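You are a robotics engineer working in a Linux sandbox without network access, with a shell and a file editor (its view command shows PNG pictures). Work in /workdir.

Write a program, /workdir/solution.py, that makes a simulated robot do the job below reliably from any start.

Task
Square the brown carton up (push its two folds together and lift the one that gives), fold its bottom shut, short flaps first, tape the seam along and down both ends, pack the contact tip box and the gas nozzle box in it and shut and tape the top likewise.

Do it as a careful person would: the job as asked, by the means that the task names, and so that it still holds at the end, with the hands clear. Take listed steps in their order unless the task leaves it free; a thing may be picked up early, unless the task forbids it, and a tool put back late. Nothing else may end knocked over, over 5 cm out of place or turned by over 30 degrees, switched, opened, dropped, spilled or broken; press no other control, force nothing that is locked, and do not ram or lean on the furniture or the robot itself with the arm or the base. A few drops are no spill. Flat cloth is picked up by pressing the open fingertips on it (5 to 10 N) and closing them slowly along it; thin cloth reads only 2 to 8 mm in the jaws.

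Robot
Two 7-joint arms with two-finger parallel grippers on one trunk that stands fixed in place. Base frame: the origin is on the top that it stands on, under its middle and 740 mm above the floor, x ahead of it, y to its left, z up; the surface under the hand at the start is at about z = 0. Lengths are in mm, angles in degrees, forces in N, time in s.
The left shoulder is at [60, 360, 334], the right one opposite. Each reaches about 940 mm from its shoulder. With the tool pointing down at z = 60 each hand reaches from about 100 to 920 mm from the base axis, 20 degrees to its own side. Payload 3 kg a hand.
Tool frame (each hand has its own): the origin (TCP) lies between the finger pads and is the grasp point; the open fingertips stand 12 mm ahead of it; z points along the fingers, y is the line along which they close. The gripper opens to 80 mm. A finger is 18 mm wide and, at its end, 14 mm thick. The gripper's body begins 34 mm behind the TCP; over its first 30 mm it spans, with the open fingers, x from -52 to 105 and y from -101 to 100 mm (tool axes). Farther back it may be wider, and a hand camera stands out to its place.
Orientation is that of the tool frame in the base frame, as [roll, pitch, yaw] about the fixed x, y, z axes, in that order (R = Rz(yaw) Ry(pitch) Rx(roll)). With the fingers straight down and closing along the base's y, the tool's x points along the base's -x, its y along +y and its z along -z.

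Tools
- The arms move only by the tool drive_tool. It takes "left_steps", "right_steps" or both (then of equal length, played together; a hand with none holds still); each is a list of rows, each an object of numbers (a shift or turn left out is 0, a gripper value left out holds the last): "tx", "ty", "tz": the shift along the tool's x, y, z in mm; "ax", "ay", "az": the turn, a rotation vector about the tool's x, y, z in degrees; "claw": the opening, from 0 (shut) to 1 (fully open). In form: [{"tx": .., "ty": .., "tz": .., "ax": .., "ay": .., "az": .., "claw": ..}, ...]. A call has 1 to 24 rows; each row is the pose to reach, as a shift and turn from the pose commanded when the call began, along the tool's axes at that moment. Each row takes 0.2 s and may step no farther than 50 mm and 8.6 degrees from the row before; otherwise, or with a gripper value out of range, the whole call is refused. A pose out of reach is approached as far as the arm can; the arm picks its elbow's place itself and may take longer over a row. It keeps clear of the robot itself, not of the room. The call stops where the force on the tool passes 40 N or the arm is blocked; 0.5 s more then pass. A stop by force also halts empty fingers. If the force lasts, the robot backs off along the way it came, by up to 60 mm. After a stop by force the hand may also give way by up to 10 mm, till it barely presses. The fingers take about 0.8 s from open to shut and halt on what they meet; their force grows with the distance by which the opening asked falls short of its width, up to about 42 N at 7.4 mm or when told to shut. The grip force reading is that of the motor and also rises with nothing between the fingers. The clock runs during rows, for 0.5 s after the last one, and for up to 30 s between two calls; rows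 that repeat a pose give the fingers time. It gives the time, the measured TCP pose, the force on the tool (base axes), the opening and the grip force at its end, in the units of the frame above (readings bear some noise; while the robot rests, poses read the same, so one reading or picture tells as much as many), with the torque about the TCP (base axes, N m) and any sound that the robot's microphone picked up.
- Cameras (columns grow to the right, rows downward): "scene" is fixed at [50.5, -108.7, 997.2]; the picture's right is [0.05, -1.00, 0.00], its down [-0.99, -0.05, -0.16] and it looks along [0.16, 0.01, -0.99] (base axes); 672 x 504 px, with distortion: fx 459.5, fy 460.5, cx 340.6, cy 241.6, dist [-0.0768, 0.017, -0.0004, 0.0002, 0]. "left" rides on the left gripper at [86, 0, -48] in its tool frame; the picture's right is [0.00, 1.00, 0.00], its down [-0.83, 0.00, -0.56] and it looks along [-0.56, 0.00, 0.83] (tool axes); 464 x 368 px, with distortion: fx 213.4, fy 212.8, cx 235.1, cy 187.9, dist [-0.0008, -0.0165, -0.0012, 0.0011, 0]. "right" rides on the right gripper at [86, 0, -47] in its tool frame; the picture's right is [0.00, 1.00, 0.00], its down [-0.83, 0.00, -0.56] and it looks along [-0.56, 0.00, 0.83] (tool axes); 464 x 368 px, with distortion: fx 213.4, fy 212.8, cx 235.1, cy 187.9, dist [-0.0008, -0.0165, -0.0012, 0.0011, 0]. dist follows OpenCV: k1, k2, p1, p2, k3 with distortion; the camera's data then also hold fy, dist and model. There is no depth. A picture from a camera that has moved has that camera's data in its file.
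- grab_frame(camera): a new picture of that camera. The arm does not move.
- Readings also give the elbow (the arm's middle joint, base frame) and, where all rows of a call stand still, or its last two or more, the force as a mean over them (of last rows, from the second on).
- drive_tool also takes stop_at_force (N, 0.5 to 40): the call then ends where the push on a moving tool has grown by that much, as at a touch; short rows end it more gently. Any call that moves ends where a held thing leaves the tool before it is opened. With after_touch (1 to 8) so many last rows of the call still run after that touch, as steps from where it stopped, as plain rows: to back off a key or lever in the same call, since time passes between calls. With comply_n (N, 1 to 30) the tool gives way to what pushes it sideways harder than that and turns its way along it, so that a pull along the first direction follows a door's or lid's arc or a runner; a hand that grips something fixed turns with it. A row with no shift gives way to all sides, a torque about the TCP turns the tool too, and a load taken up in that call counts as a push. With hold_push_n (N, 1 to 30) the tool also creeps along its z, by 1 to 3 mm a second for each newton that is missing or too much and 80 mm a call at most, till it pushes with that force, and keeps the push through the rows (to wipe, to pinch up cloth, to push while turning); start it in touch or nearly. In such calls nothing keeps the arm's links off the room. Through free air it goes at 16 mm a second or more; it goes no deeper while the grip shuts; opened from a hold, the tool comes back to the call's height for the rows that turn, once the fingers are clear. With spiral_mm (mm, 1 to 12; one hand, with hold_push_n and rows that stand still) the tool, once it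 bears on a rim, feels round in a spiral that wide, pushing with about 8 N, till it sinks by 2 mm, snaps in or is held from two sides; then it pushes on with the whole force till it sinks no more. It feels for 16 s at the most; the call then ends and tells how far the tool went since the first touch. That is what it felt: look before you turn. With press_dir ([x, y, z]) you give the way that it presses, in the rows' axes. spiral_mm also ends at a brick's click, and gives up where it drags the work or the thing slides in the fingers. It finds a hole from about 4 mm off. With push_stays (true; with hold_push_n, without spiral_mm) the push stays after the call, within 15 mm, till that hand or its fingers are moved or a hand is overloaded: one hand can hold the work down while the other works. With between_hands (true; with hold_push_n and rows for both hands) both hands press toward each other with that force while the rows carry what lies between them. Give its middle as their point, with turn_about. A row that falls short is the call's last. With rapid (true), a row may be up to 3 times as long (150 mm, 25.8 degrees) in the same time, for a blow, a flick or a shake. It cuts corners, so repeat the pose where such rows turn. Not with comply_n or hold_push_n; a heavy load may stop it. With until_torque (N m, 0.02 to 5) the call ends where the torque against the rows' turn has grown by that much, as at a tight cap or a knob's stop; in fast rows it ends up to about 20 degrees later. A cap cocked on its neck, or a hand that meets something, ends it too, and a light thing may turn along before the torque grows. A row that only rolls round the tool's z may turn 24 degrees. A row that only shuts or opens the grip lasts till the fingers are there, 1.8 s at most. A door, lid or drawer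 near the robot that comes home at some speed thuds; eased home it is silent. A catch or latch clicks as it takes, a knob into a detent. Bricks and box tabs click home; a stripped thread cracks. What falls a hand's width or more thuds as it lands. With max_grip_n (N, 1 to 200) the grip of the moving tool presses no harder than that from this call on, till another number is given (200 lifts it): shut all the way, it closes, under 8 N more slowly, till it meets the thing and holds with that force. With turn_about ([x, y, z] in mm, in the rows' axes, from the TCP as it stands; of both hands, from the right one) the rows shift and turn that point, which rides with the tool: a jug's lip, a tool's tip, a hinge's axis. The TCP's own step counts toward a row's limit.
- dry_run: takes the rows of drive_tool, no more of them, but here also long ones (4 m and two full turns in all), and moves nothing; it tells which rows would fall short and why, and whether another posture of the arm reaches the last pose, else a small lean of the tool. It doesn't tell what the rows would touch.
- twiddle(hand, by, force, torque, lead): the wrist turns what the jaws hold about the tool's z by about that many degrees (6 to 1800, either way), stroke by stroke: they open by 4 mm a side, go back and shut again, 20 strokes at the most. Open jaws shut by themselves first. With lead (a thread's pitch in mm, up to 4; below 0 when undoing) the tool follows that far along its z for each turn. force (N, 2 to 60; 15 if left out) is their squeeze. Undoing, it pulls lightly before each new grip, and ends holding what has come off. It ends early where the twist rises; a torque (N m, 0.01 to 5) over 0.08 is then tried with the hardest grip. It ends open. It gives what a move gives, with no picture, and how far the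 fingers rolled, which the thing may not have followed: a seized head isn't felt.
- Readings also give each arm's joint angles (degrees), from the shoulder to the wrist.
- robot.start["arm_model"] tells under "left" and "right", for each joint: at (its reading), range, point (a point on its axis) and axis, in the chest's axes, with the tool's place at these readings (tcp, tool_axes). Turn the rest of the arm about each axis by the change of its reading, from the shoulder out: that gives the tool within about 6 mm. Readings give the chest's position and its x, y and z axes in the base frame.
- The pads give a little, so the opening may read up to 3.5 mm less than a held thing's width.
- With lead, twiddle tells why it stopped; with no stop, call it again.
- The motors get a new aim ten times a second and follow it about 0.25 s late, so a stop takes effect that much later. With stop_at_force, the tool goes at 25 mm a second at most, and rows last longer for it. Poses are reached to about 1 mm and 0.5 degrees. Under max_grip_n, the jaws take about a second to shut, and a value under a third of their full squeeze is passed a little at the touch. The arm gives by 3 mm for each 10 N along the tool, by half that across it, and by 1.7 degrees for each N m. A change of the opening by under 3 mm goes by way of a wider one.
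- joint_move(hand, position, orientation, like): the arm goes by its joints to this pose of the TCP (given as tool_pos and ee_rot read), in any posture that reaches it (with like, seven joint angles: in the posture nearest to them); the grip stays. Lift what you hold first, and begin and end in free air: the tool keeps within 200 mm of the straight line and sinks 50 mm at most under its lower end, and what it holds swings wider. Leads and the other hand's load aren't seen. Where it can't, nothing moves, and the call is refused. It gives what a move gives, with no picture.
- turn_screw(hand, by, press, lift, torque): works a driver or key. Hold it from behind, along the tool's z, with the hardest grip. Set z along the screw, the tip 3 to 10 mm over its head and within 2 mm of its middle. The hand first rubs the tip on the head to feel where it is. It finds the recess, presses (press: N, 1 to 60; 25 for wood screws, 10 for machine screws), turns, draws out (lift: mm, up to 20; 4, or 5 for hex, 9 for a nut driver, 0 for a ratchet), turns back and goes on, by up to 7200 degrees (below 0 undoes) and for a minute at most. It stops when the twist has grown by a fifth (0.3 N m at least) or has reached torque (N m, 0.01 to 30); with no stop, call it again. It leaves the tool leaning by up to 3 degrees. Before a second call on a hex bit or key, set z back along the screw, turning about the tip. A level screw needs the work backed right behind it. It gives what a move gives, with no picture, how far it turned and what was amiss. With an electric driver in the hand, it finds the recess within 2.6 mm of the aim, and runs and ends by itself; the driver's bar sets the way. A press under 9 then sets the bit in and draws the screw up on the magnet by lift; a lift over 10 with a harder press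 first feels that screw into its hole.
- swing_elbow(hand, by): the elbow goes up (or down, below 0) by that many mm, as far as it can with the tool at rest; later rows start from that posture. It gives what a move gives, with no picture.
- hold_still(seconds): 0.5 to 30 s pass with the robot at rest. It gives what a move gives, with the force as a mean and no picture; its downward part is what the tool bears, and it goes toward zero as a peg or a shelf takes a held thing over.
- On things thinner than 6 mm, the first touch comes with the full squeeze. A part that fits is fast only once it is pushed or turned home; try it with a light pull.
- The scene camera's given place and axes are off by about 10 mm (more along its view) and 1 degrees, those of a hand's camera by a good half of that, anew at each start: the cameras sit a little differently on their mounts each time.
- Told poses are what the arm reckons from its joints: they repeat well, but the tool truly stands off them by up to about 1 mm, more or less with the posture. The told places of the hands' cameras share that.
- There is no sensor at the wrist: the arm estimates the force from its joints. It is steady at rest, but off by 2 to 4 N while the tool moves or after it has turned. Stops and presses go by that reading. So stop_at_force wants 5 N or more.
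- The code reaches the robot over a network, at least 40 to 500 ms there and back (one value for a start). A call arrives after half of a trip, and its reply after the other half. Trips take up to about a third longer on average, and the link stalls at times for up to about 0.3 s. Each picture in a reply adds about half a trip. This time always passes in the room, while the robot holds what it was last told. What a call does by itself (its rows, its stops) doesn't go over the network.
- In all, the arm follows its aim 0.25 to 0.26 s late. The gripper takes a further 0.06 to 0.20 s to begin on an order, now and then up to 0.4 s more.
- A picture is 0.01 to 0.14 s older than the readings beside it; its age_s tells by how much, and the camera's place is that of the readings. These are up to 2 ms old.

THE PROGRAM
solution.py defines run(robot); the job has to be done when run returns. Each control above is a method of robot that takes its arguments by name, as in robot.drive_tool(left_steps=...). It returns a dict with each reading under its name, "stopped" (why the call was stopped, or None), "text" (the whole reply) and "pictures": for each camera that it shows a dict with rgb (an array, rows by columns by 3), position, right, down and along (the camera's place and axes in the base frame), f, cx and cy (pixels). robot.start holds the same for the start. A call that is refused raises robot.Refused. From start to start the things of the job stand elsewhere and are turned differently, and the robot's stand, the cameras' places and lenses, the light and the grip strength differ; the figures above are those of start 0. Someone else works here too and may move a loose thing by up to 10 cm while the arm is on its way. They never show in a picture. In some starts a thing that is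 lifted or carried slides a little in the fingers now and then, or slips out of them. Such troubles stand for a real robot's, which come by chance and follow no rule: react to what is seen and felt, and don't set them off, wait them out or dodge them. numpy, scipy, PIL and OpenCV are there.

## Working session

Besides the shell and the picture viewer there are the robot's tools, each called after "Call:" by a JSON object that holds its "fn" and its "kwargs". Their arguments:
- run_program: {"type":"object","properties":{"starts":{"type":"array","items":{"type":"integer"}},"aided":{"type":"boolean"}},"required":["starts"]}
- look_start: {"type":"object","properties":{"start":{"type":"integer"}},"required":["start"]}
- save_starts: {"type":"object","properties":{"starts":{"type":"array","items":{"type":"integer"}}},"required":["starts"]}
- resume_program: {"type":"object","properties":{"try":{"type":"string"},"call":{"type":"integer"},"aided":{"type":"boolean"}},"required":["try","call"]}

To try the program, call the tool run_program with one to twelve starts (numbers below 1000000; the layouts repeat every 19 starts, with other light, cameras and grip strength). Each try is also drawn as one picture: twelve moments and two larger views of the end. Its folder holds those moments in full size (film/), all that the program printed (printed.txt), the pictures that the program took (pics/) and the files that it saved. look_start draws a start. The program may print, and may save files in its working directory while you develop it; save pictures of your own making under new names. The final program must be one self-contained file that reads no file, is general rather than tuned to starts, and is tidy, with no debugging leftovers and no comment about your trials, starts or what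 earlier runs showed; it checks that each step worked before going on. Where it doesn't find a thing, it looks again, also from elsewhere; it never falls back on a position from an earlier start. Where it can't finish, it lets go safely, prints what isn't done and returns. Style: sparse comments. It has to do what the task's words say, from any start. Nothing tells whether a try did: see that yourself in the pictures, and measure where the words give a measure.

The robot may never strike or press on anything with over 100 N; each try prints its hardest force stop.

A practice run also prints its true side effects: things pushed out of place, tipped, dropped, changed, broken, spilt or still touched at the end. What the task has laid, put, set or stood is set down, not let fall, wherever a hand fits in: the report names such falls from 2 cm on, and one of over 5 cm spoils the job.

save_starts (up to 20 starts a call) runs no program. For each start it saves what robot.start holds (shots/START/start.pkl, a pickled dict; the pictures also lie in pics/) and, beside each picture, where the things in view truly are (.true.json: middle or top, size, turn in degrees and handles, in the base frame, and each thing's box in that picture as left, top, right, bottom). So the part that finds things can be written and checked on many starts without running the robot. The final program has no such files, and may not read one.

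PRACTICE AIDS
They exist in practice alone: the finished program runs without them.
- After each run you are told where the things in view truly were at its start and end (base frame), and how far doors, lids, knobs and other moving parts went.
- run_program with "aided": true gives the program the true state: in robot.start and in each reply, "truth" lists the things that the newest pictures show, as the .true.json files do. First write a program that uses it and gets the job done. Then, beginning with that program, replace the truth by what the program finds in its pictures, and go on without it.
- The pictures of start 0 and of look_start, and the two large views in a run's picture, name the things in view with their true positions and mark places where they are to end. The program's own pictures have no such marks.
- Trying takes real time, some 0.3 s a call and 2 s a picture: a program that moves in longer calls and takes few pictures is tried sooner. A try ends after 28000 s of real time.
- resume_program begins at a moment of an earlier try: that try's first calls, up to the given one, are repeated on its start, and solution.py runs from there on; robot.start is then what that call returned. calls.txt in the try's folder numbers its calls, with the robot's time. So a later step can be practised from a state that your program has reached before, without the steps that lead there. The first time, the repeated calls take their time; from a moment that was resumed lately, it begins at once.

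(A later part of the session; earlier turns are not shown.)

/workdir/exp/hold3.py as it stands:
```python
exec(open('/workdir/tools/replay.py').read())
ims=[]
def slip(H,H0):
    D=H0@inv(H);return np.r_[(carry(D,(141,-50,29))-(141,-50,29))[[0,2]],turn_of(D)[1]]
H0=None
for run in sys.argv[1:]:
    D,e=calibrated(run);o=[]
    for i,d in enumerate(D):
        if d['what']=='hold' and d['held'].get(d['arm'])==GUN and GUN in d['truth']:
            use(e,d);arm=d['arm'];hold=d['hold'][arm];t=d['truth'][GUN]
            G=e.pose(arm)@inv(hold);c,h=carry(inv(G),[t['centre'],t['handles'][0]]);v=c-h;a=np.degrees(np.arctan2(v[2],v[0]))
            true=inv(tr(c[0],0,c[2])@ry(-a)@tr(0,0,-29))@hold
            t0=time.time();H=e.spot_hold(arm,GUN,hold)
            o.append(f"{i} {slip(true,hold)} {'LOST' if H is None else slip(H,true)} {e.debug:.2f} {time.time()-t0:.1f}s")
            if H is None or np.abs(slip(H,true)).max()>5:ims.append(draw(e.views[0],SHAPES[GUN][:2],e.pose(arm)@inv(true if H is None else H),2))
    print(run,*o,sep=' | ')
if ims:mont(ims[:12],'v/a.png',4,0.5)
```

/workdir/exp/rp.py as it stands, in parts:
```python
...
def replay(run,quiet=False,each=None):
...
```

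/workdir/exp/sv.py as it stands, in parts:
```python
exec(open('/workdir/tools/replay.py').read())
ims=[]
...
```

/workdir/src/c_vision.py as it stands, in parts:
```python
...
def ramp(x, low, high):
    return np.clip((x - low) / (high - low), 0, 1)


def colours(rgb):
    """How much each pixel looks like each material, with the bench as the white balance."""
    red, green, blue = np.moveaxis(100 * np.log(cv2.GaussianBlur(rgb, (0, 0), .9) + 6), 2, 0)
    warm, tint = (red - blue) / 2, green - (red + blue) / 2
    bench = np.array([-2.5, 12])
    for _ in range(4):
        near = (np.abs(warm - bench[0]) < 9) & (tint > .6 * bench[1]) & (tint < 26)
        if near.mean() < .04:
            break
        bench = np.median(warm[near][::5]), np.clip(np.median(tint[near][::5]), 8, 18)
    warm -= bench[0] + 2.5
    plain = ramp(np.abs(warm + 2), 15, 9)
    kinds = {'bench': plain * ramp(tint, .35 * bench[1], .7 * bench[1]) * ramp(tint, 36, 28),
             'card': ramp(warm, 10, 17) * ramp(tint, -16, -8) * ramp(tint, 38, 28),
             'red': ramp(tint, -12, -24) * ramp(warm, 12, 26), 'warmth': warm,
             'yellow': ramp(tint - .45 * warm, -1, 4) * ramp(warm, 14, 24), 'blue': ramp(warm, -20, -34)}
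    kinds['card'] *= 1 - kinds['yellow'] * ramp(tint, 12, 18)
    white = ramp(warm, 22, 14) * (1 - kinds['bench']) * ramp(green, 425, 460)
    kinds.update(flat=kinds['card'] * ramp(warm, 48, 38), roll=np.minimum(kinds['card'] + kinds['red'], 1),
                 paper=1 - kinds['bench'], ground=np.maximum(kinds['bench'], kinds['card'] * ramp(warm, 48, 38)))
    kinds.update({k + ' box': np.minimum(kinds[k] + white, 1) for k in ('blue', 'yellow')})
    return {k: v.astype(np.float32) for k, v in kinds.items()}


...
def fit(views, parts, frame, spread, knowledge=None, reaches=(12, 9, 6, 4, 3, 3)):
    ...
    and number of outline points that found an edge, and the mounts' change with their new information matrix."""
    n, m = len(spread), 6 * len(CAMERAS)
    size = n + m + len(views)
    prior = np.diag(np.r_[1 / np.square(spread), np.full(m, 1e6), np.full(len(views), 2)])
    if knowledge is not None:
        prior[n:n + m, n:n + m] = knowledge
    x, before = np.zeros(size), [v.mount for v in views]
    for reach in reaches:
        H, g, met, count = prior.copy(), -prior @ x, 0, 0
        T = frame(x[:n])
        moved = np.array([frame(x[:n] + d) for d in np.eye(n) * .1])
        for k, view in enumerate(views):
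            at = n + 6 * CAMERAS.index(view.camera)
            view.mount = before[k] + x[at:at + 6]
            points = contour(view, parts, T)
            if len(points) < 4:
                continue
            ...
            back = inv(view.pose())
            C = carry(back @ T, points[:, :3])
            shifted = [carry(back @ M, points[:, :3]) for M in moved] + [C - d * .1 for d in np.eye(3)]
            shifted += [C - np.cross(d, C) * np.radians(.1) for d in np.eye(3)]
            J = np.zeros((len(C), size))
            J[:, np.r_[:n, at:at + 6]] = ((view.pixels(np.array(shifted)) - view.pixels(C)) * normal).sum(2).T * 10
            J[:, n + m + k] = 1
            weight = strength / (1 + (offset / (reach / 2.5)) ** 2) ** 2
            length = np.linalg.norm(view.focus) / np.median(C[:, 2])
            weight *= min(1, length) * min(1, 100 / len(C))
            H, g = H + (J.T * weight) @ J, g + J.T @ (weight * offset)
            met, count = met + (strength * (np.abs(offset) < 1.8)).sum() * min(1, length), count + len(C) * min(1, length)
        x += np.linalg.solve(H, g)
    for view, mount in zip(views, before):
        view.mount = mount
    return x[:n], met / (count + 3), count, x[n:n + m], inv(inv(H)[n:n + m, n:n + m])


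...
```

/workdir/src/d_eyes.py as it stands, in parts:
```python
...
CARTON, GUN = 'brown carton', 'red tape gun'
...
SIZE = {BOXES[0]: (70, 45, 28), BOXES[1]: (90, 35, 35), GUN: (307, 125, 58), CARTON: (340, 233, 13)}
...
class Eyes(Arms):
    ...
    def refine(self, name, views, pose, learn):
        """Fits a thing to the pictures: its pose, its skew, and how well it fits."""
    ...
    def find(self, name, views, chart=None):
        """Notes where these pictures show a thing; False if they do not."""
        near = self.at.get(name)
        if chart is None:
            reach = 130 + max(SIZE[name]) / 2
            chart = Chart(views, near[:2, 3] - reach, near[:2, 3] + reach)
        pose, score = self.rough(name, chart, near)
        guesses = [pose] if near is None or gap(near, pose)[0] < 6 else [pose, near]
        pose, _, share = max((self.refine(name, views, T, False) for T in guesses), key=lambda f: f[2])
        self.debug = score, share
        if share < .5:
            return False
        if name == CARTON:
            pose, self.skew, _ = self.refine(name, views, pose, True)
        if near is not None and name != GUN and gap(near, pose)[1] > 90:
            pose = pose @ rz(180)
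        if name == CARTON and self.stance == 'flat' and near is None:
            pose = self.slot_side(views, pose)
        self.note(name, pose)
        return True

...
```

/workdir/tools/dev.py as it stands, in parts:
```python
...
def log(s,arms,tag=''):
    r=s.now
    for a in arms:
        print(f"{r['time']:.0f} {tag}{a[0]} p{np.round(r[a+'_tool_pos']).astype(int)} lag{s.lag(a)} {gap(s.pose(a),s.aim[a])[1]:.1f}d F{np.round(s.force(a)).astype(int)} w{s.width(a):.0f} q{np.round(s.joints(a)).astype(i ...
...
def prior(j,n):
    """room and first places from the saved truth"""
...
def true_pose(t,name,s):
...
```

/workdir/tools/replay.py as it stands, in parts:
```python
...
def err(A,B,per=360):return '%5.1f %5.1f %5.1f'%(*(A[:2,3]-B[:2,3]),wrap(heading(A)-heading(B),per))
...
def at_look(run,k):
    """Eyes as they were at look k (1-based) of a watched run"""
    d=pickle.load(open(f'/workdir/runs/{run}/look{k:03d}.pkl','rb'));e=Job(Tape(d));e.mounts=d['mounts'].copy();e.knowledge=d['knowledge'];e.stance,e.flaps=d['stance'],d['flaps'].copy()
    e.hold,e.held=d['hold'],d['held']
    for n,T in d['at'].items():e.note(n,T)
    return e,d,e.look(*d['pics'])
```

View /workdir/v/a.png

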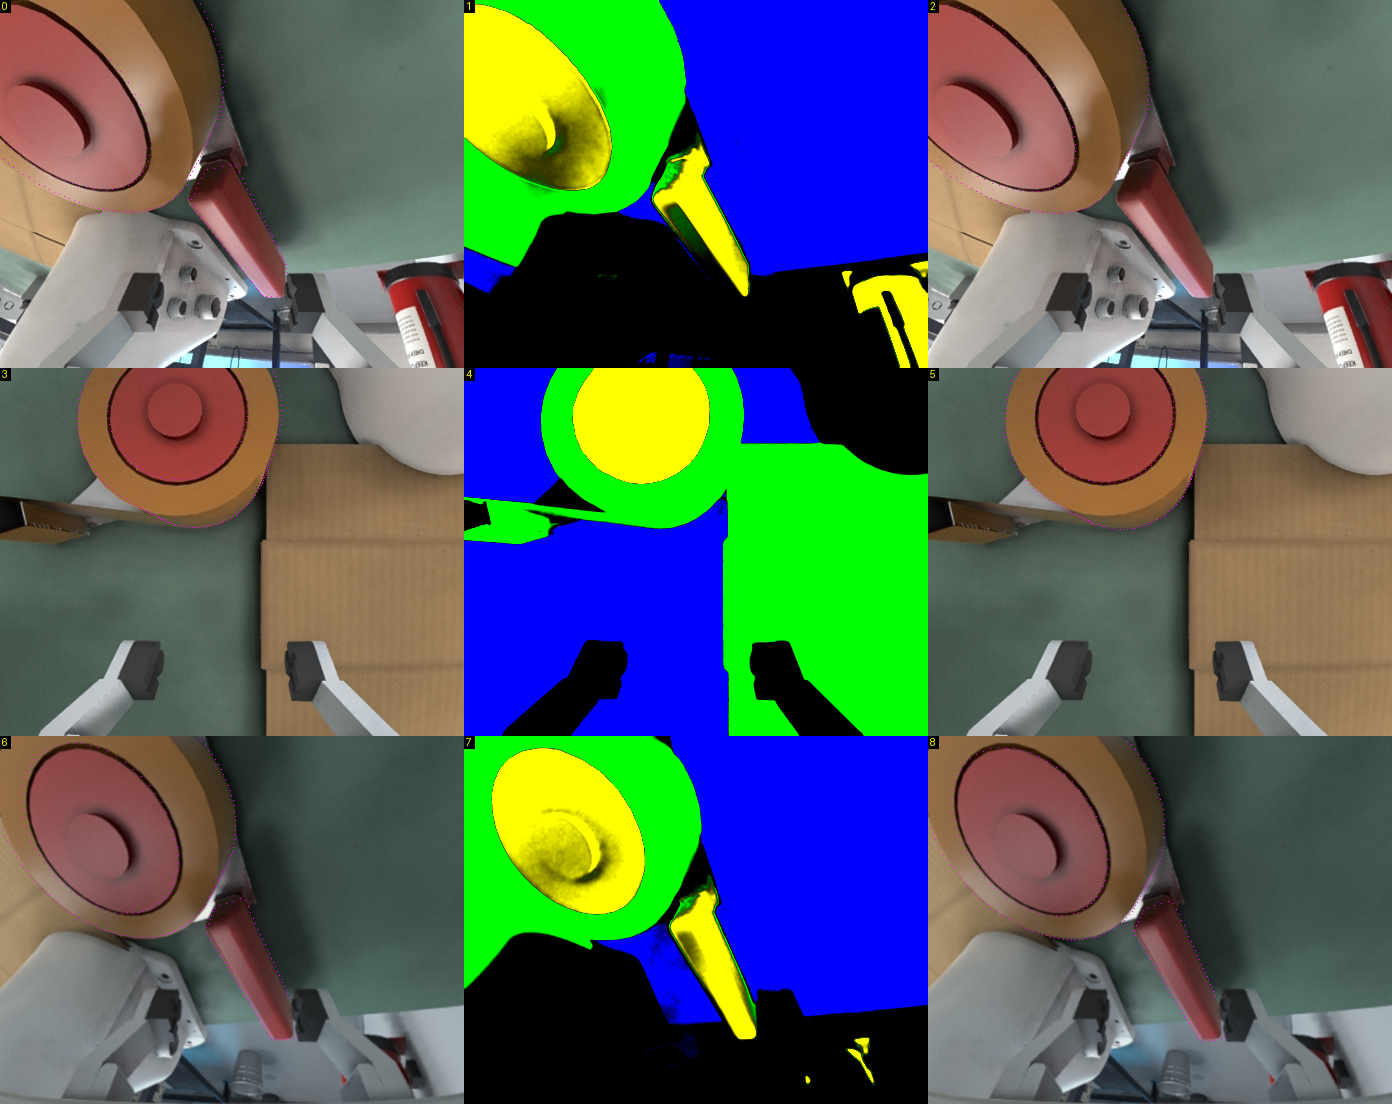

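```bash
cd /workdir; python3 - <<'E'
p='src/c_vision.py';s=open(p).read()
s=s.replace("'red': ramp(tint, -12, -24) * ramp(warm, 12, 26)","'red': ramp(-tint - .4 * warm, -1, 4) * ramp(warm, 6, 12)")
s=s.replace("H, g, met, count = prior.copy(), -prior @ x, 0, 0","H, g, met, count = prior.copy(), -prior @ x, np.zeros(len(parts)), np.zeros(len(parts))")
s=s.replace("""            length = np.linalg.norm(view.focus) / np.median(C[:, 2])
            weight *= min(1, length) * min(1, 100 / len(C))
""","""            sharp = min(1, np.linalg.norm(view.focus) / np.median(C[:, 2]))
            weight *= sharp * min(1, 100 / len(C))
""")
s=s.replace("""            met, count = met + (strength * (np.abs(offset) < 1.8)).sum() * min(1, length), count + len(C) * min(1, length)
""","""            np.add.at(met, points[:, 9].astype(int), sharp * strength * (np.abs(offset) < 1.8 + sharp // 1))
            np.add.at(count, points[:, 9].astype(int), sharp)
""")
s=s.replace("""    return x[:n], met / (count + 3), count, x[n:n + m]""","""    share = np.mean([a / (b + 3) for a, b, part in zip(met, count, parts) if len(part.points)])
    return x[:n], share, count.sum(), x[n:n + m]""")
s=s.replace("(np.abs(offset) < 1.8 + sharp // 1)","(np.abs(offset) < 1.8)")
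open(p,'w').write(s)
p='src/d_eyes.py';s=open(p).read()
s=s.replace("""        guesses = [pose] if near is None or gap(near, pose)[0] < 6 else [pose, near]
        pose, _, share = max((self.refine(name, views, T, False) for T in guesses), key=lambda f: f[2])
""","""        found = [self.refine(name, views, T, False) for T in (pose, near) if T is not None]
        pose, _, share = max(found, key=lambda f: f[2] + .1 * (near is not None and all(np.less(gap(near, f[0]), (10, 5)))))
""")
open(p,'w').write(s)
E
cat > exp/re.py <<'E'
exec(open('/workdir/tools/replay.py').read())
"""re-finds the things in the looks of watched runs; prints the weak or wrong ones"""
for run in sorted(glob.glob(f'/workdir/runs/{sys.argv[1]}*')):
    run=run.split('/')[-1];o=[]
    for l in open(f'/workdir/runs/{run}/log.txt'):
        if 'see#' in l and sys.argv[2] in l and 'lrslrlr' not in l:
            k=int(l.split('#')[1].split()[0]);name=[n for n in SIZE if n[:7] in l][0]
            e,d,V=at_look(run,k);ok=e.find(name,V);p=true_pose(d['truth'],name,e)
            o.append(f"{k} {''.join(v.camera[0] for v in V)} {e.debug[1]:.2f} "+('LOST' if not ok else '?' if p is None else err(e.at[name],p,180 if name!=GUN else 360)))
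    print(run,*o,sep=' | ')
E
mv exp/re.py exp/refind.py; python3 exp/refind.py 045 'red tap'; python3 exp/sv.py 19,20,21,22,23,25,26,27,29,30,34,35 2>&1 | cut -d'|' -f2 | head -12; python3 exp/hold3.py 043_start13 042_start2; for n in 39 40 42 44 45 51; do grep -E "see#|edge" runs/045_start$n/log.txt | awk '{ if ($0 ~ /LOST/) print; }'; done; grep -h "see#" runs/045_*/log.txt | grep err | sed 's/.*see#\([0-9]*\) \(.......\) \([a-z ]*\) \([0-9.]*\) \([0-9.]*\) .*err \[ *\([-0-9.]*\) *\([-0-9.]*\) *\] \([-0-9.]*\).*/\2_\3|\5|\6|\7|\8/' | awk -F'|' '{k=$1;n[k]++; if(!(k in s)||$2<s[k])s[k]=$2; for(i=3;i<=5;i++){a=$i<0?-$i:$i; if(a>m[k,i])m[k,i]=a}} END{for(k in n)print k,n[k],"minshare",s[k],"max",m[k,3],m[k,4],m[k,5]}' | sort
```

```text
045_start38 | 4 r 0.72  -0.7   1.7   0.5 | 5 lr 0.73  -0.7   1.6   0.5 | 7 r 0.49 LOST | 8 lr 0.49 LOST | 9 r 0.50 LOST | 10 lr 0.49 LOST
045_start39
045_start40 | 4 r 0.86  -1.2  -0.1   0.1 | 64 slr 0.85   2.0   2.3   0.5 | 65 r 0.91   0.7  -1.2   0.2 | 68 slr 0.86  -0.3  -0.4  -0.3
045_start42
045_start44 | 4 r 0.79  -0.8   0.3  -0.3 | 64 slr 0.90  -0.6   0.9   0.4 | 65 r 0.88   1.3   1.1   0.2 | 68 slr 0.84   0.6  -0.5  -0.2
045_start45
045_start46 | 4 r 0.74  -1.7   0.1  -0.3 | 66 slr 0.87   0.6   0.3  -0.0 | 67 r 0.74   0.3  -2.2   0.4 | 70 slr 0.80  -1.1   0.8  -0.3
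045_start51
 red 0.56 0.84  -0.5  -0.5   0.9 
 red 0.61 0.89 [181. 512.]176 
 red 0.58 0.86   1.8   0.9   0.2 
 red 0.66 0.85   2.6  -0.4  -0.4 
 red 0.59 0.86  -1.6  -0.6   0.3 
 red 0.57 0.85   1.3  -0.4  -0.2 
 red 0.70 0.86  -0.1   1.2  -0.2 
 red 0.57 0.90  -2.1  -1.9   0.4 
 red 0.69 0.84   0.8   0.8  -0.1 
 red 0.68 0.86   0.1   0.2  -0.3 
 red 0.66 0.82  -0.8   0.0   0.0 
 red 0.55 0.86  -3.0  -1.9  -0.1 
043_start13 | 20 [ 0.1  0.7 -0.2] [-0.1 -0.7  0.2] 0.71 0.0s | 21 [ 0.2  0.4 -0.2] [-0.2 -0.4  0.2] 0.72 0.0s | 22 [-0.1 -0.5  0.1] [ 0.1  0.5 -0.1] 0.82 0.0s | 23 [ 0.1 -2.6  0.7] [-0.2  2.6 -0.7] 0.84 0.0s | 42 [ 1.3  0.4 -0.1] [-1.3 -0.4  0.1] 0.74 0.0s
042_start2 | 22 [ 0.1 -1.2  0.5] [-0.2  1.2 -0.5] 0.88 0.0s | 23 [ 0.1 -1.2  0.4] [-0.1  1.2 -0.4] 0.87 0.0s | 24 [ 12.1  36.8 -10.8] [ 0.3  6.1 -2. ] 0.88 0.0s | 27 [ 0.3 -2.7  0.8] [-0.4  2.7 -0.8] 0.87 0.0s | 28 [ 0.1 -2.7  0.8] [-0.1  2.7 -0.8] 0.88 0.0s | 29 [ 15.5  39.4 -11.1] [-0.1  7.3 -2.8] 0.88 0.0s | 34 [ 1.4 -1.3  0.5] [-1.4  1.2 -0.5] 0.88 0.0s | 35 [ 0.1 -2.   0.7] [-0.1  2.  -0.7] 0.89 0.0s
   see#40 brown c bottom up rs -0.00 0.79 [286.4 122.1] 90.0 err [0.2 0.8] 1.0 [64.  0. -1.  0.] skew 5 87 1 minshare  max   
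   see#42 brown c bottom up rs -0.01 0.77 [286.8 123.4] 90.0 err [-0.1  0.9] 1.0 [64.  0. -1.  0.] skew 5 87 1 minshare  max   
   see#44 brown c bottom up rs -0.01 0.78 [286.8 124.4] 90.1 err [-0.1  0.9] 1.0 [64.  0. -1.  0.] skew 5 87 1 minshare  max   
   see#46 brown c bottom up rs -0.01 0.80 [286.8 125.7] 90.1 err [-0.1  1.2] 1.0 [64.  0. -1.  0.] skew 5 87 1 minshare  max   
   see#48 brown c bottom up rs -0.01 0.79 [286.9 127.2] 90.1 err [-0.1  1.2] 0.9 [64.  0. -1.  0.] skew 5 87 1 minshare  max   
   see#50 brown c bottom up rs -0.02 0.79 [287.1 128.7] 90.3 err [-0.   1.2] 0.7 [64.  0. -1.  0.] skew 5 87 1 minshare  max   
   see#52 brown c bottom up rs -0.02 0.79 [287.3 129.9] 90.4 err [-0.   1.1] 1.0 [64.  0. -1.  0.] skew 5 87 1 minshare  max   
   see#54 brown c bottom up rs -0.01 0.78 [287.1 131.3] 90.3 err [-0.2  1.3] 0.9 [64.  0. -1.  0.] skew 5 87 1 minshare  max   
   see#56 brown c bottom up rs -0.01 0.79 [286.9 132.7] 90.1 err [-0.   1.4] 1.0 [64.  0. -1.  0.] skew 5 87 1 minshare  max   
   see#58 brown c bottom up rs -0.01 0.80 [286.8 133.7] 90.0 err [0.  1.5] 0.9 [64.  0. -1.  0.] skew 5 87 1 minshare  max   
brown c_bottom up ls 43 minshare 0.65 max 1.6 2.1 1.6
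brown c_bottom up rs 115 minshare 0.71 max 2.7 8.3 2.0
brown c_bottom up slr 182 minshare 0.63 max 2.6 5.5 1.9
brown c_flat lr 7 minshare 0.61 max 4.2 2.5 1.7
brown c_flat lrslrlr 8 minshare 0.86 max 3.3 2.4 1.1
brown c_flat ls 3 minshare 0.72 max 2 2.8 1.4
brown c_flat rs 6 minshare 0.73 max 2.2 3.3 1.7
brown c_flat slr 10 minshare 0.71 max 3.8 3.8 1.2
brown c_lying s 7 minshare 0.56 max 6.8 9.2 2.5
brown c_lying slr 7 minshare 0.76 max 1.2 2.6 1.0
contact_ l 5 minshare 0.86 max 0.8 1.3 0.9
contact_ lrslrlr 8 minshare 0.87 max 1.9 1.7 0.5
contact_ r 1 minshare 0.96 max 0.8 0.1 0.3
gas noz_ l 3 minshare 0.90 max 0.3 0.9 0.6
gas noz_ lr 1 minshare 0.95 max 1 1.4 0.6
gas noz_ lrslrlr 8 minshare 0.88 max 2.1 1.6 0.9
gas noz_ r 4 minshare 0.95 max 1.8 1.4 0.8
red tap_ lr 3 minshare 0.65 max 70.9 43.8 67.9
red tap_ lrslrlr 2 minshare 0.83 max 1.8 1.1 0.2
red tap_ r 9 minshare 0.62 max 71.1 43.7 67.5
red tap_ slr 6 minshare 0.82 max 1.9 1.9 0.5
```

```bash
cd /workdir; ls; cat solution.py; wc -l src/*.py tools/*.py
```

```text
exp
pics
runs
shots
solution.py
src
start0
tools
v
def run(robot):
    g={'__name__':'x'};exec(open('/workdir/tools/dev.py').read(),g)
    g['watched'](robot,99,3300)
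   233 src/a_motion.py
   273 src/b_arms.py
   237 src/c_vision.py
   301 src/d_eyes.py
   547 src/e_job.py
     8 tools/chk.py
   260 tools/dev.py
    70 tools/kin.py
    14 tools/last.py
    11 tools/layouts.py
    14 tools/lib0.py
    88 tools/lib1.py
    13 tools/lk.py
    16 tools/mont.py
    45 tools/plan.py
    37 tools/replay.py
    47 tools/rob.py
    27 tools/vis0.py
  2241 total
```

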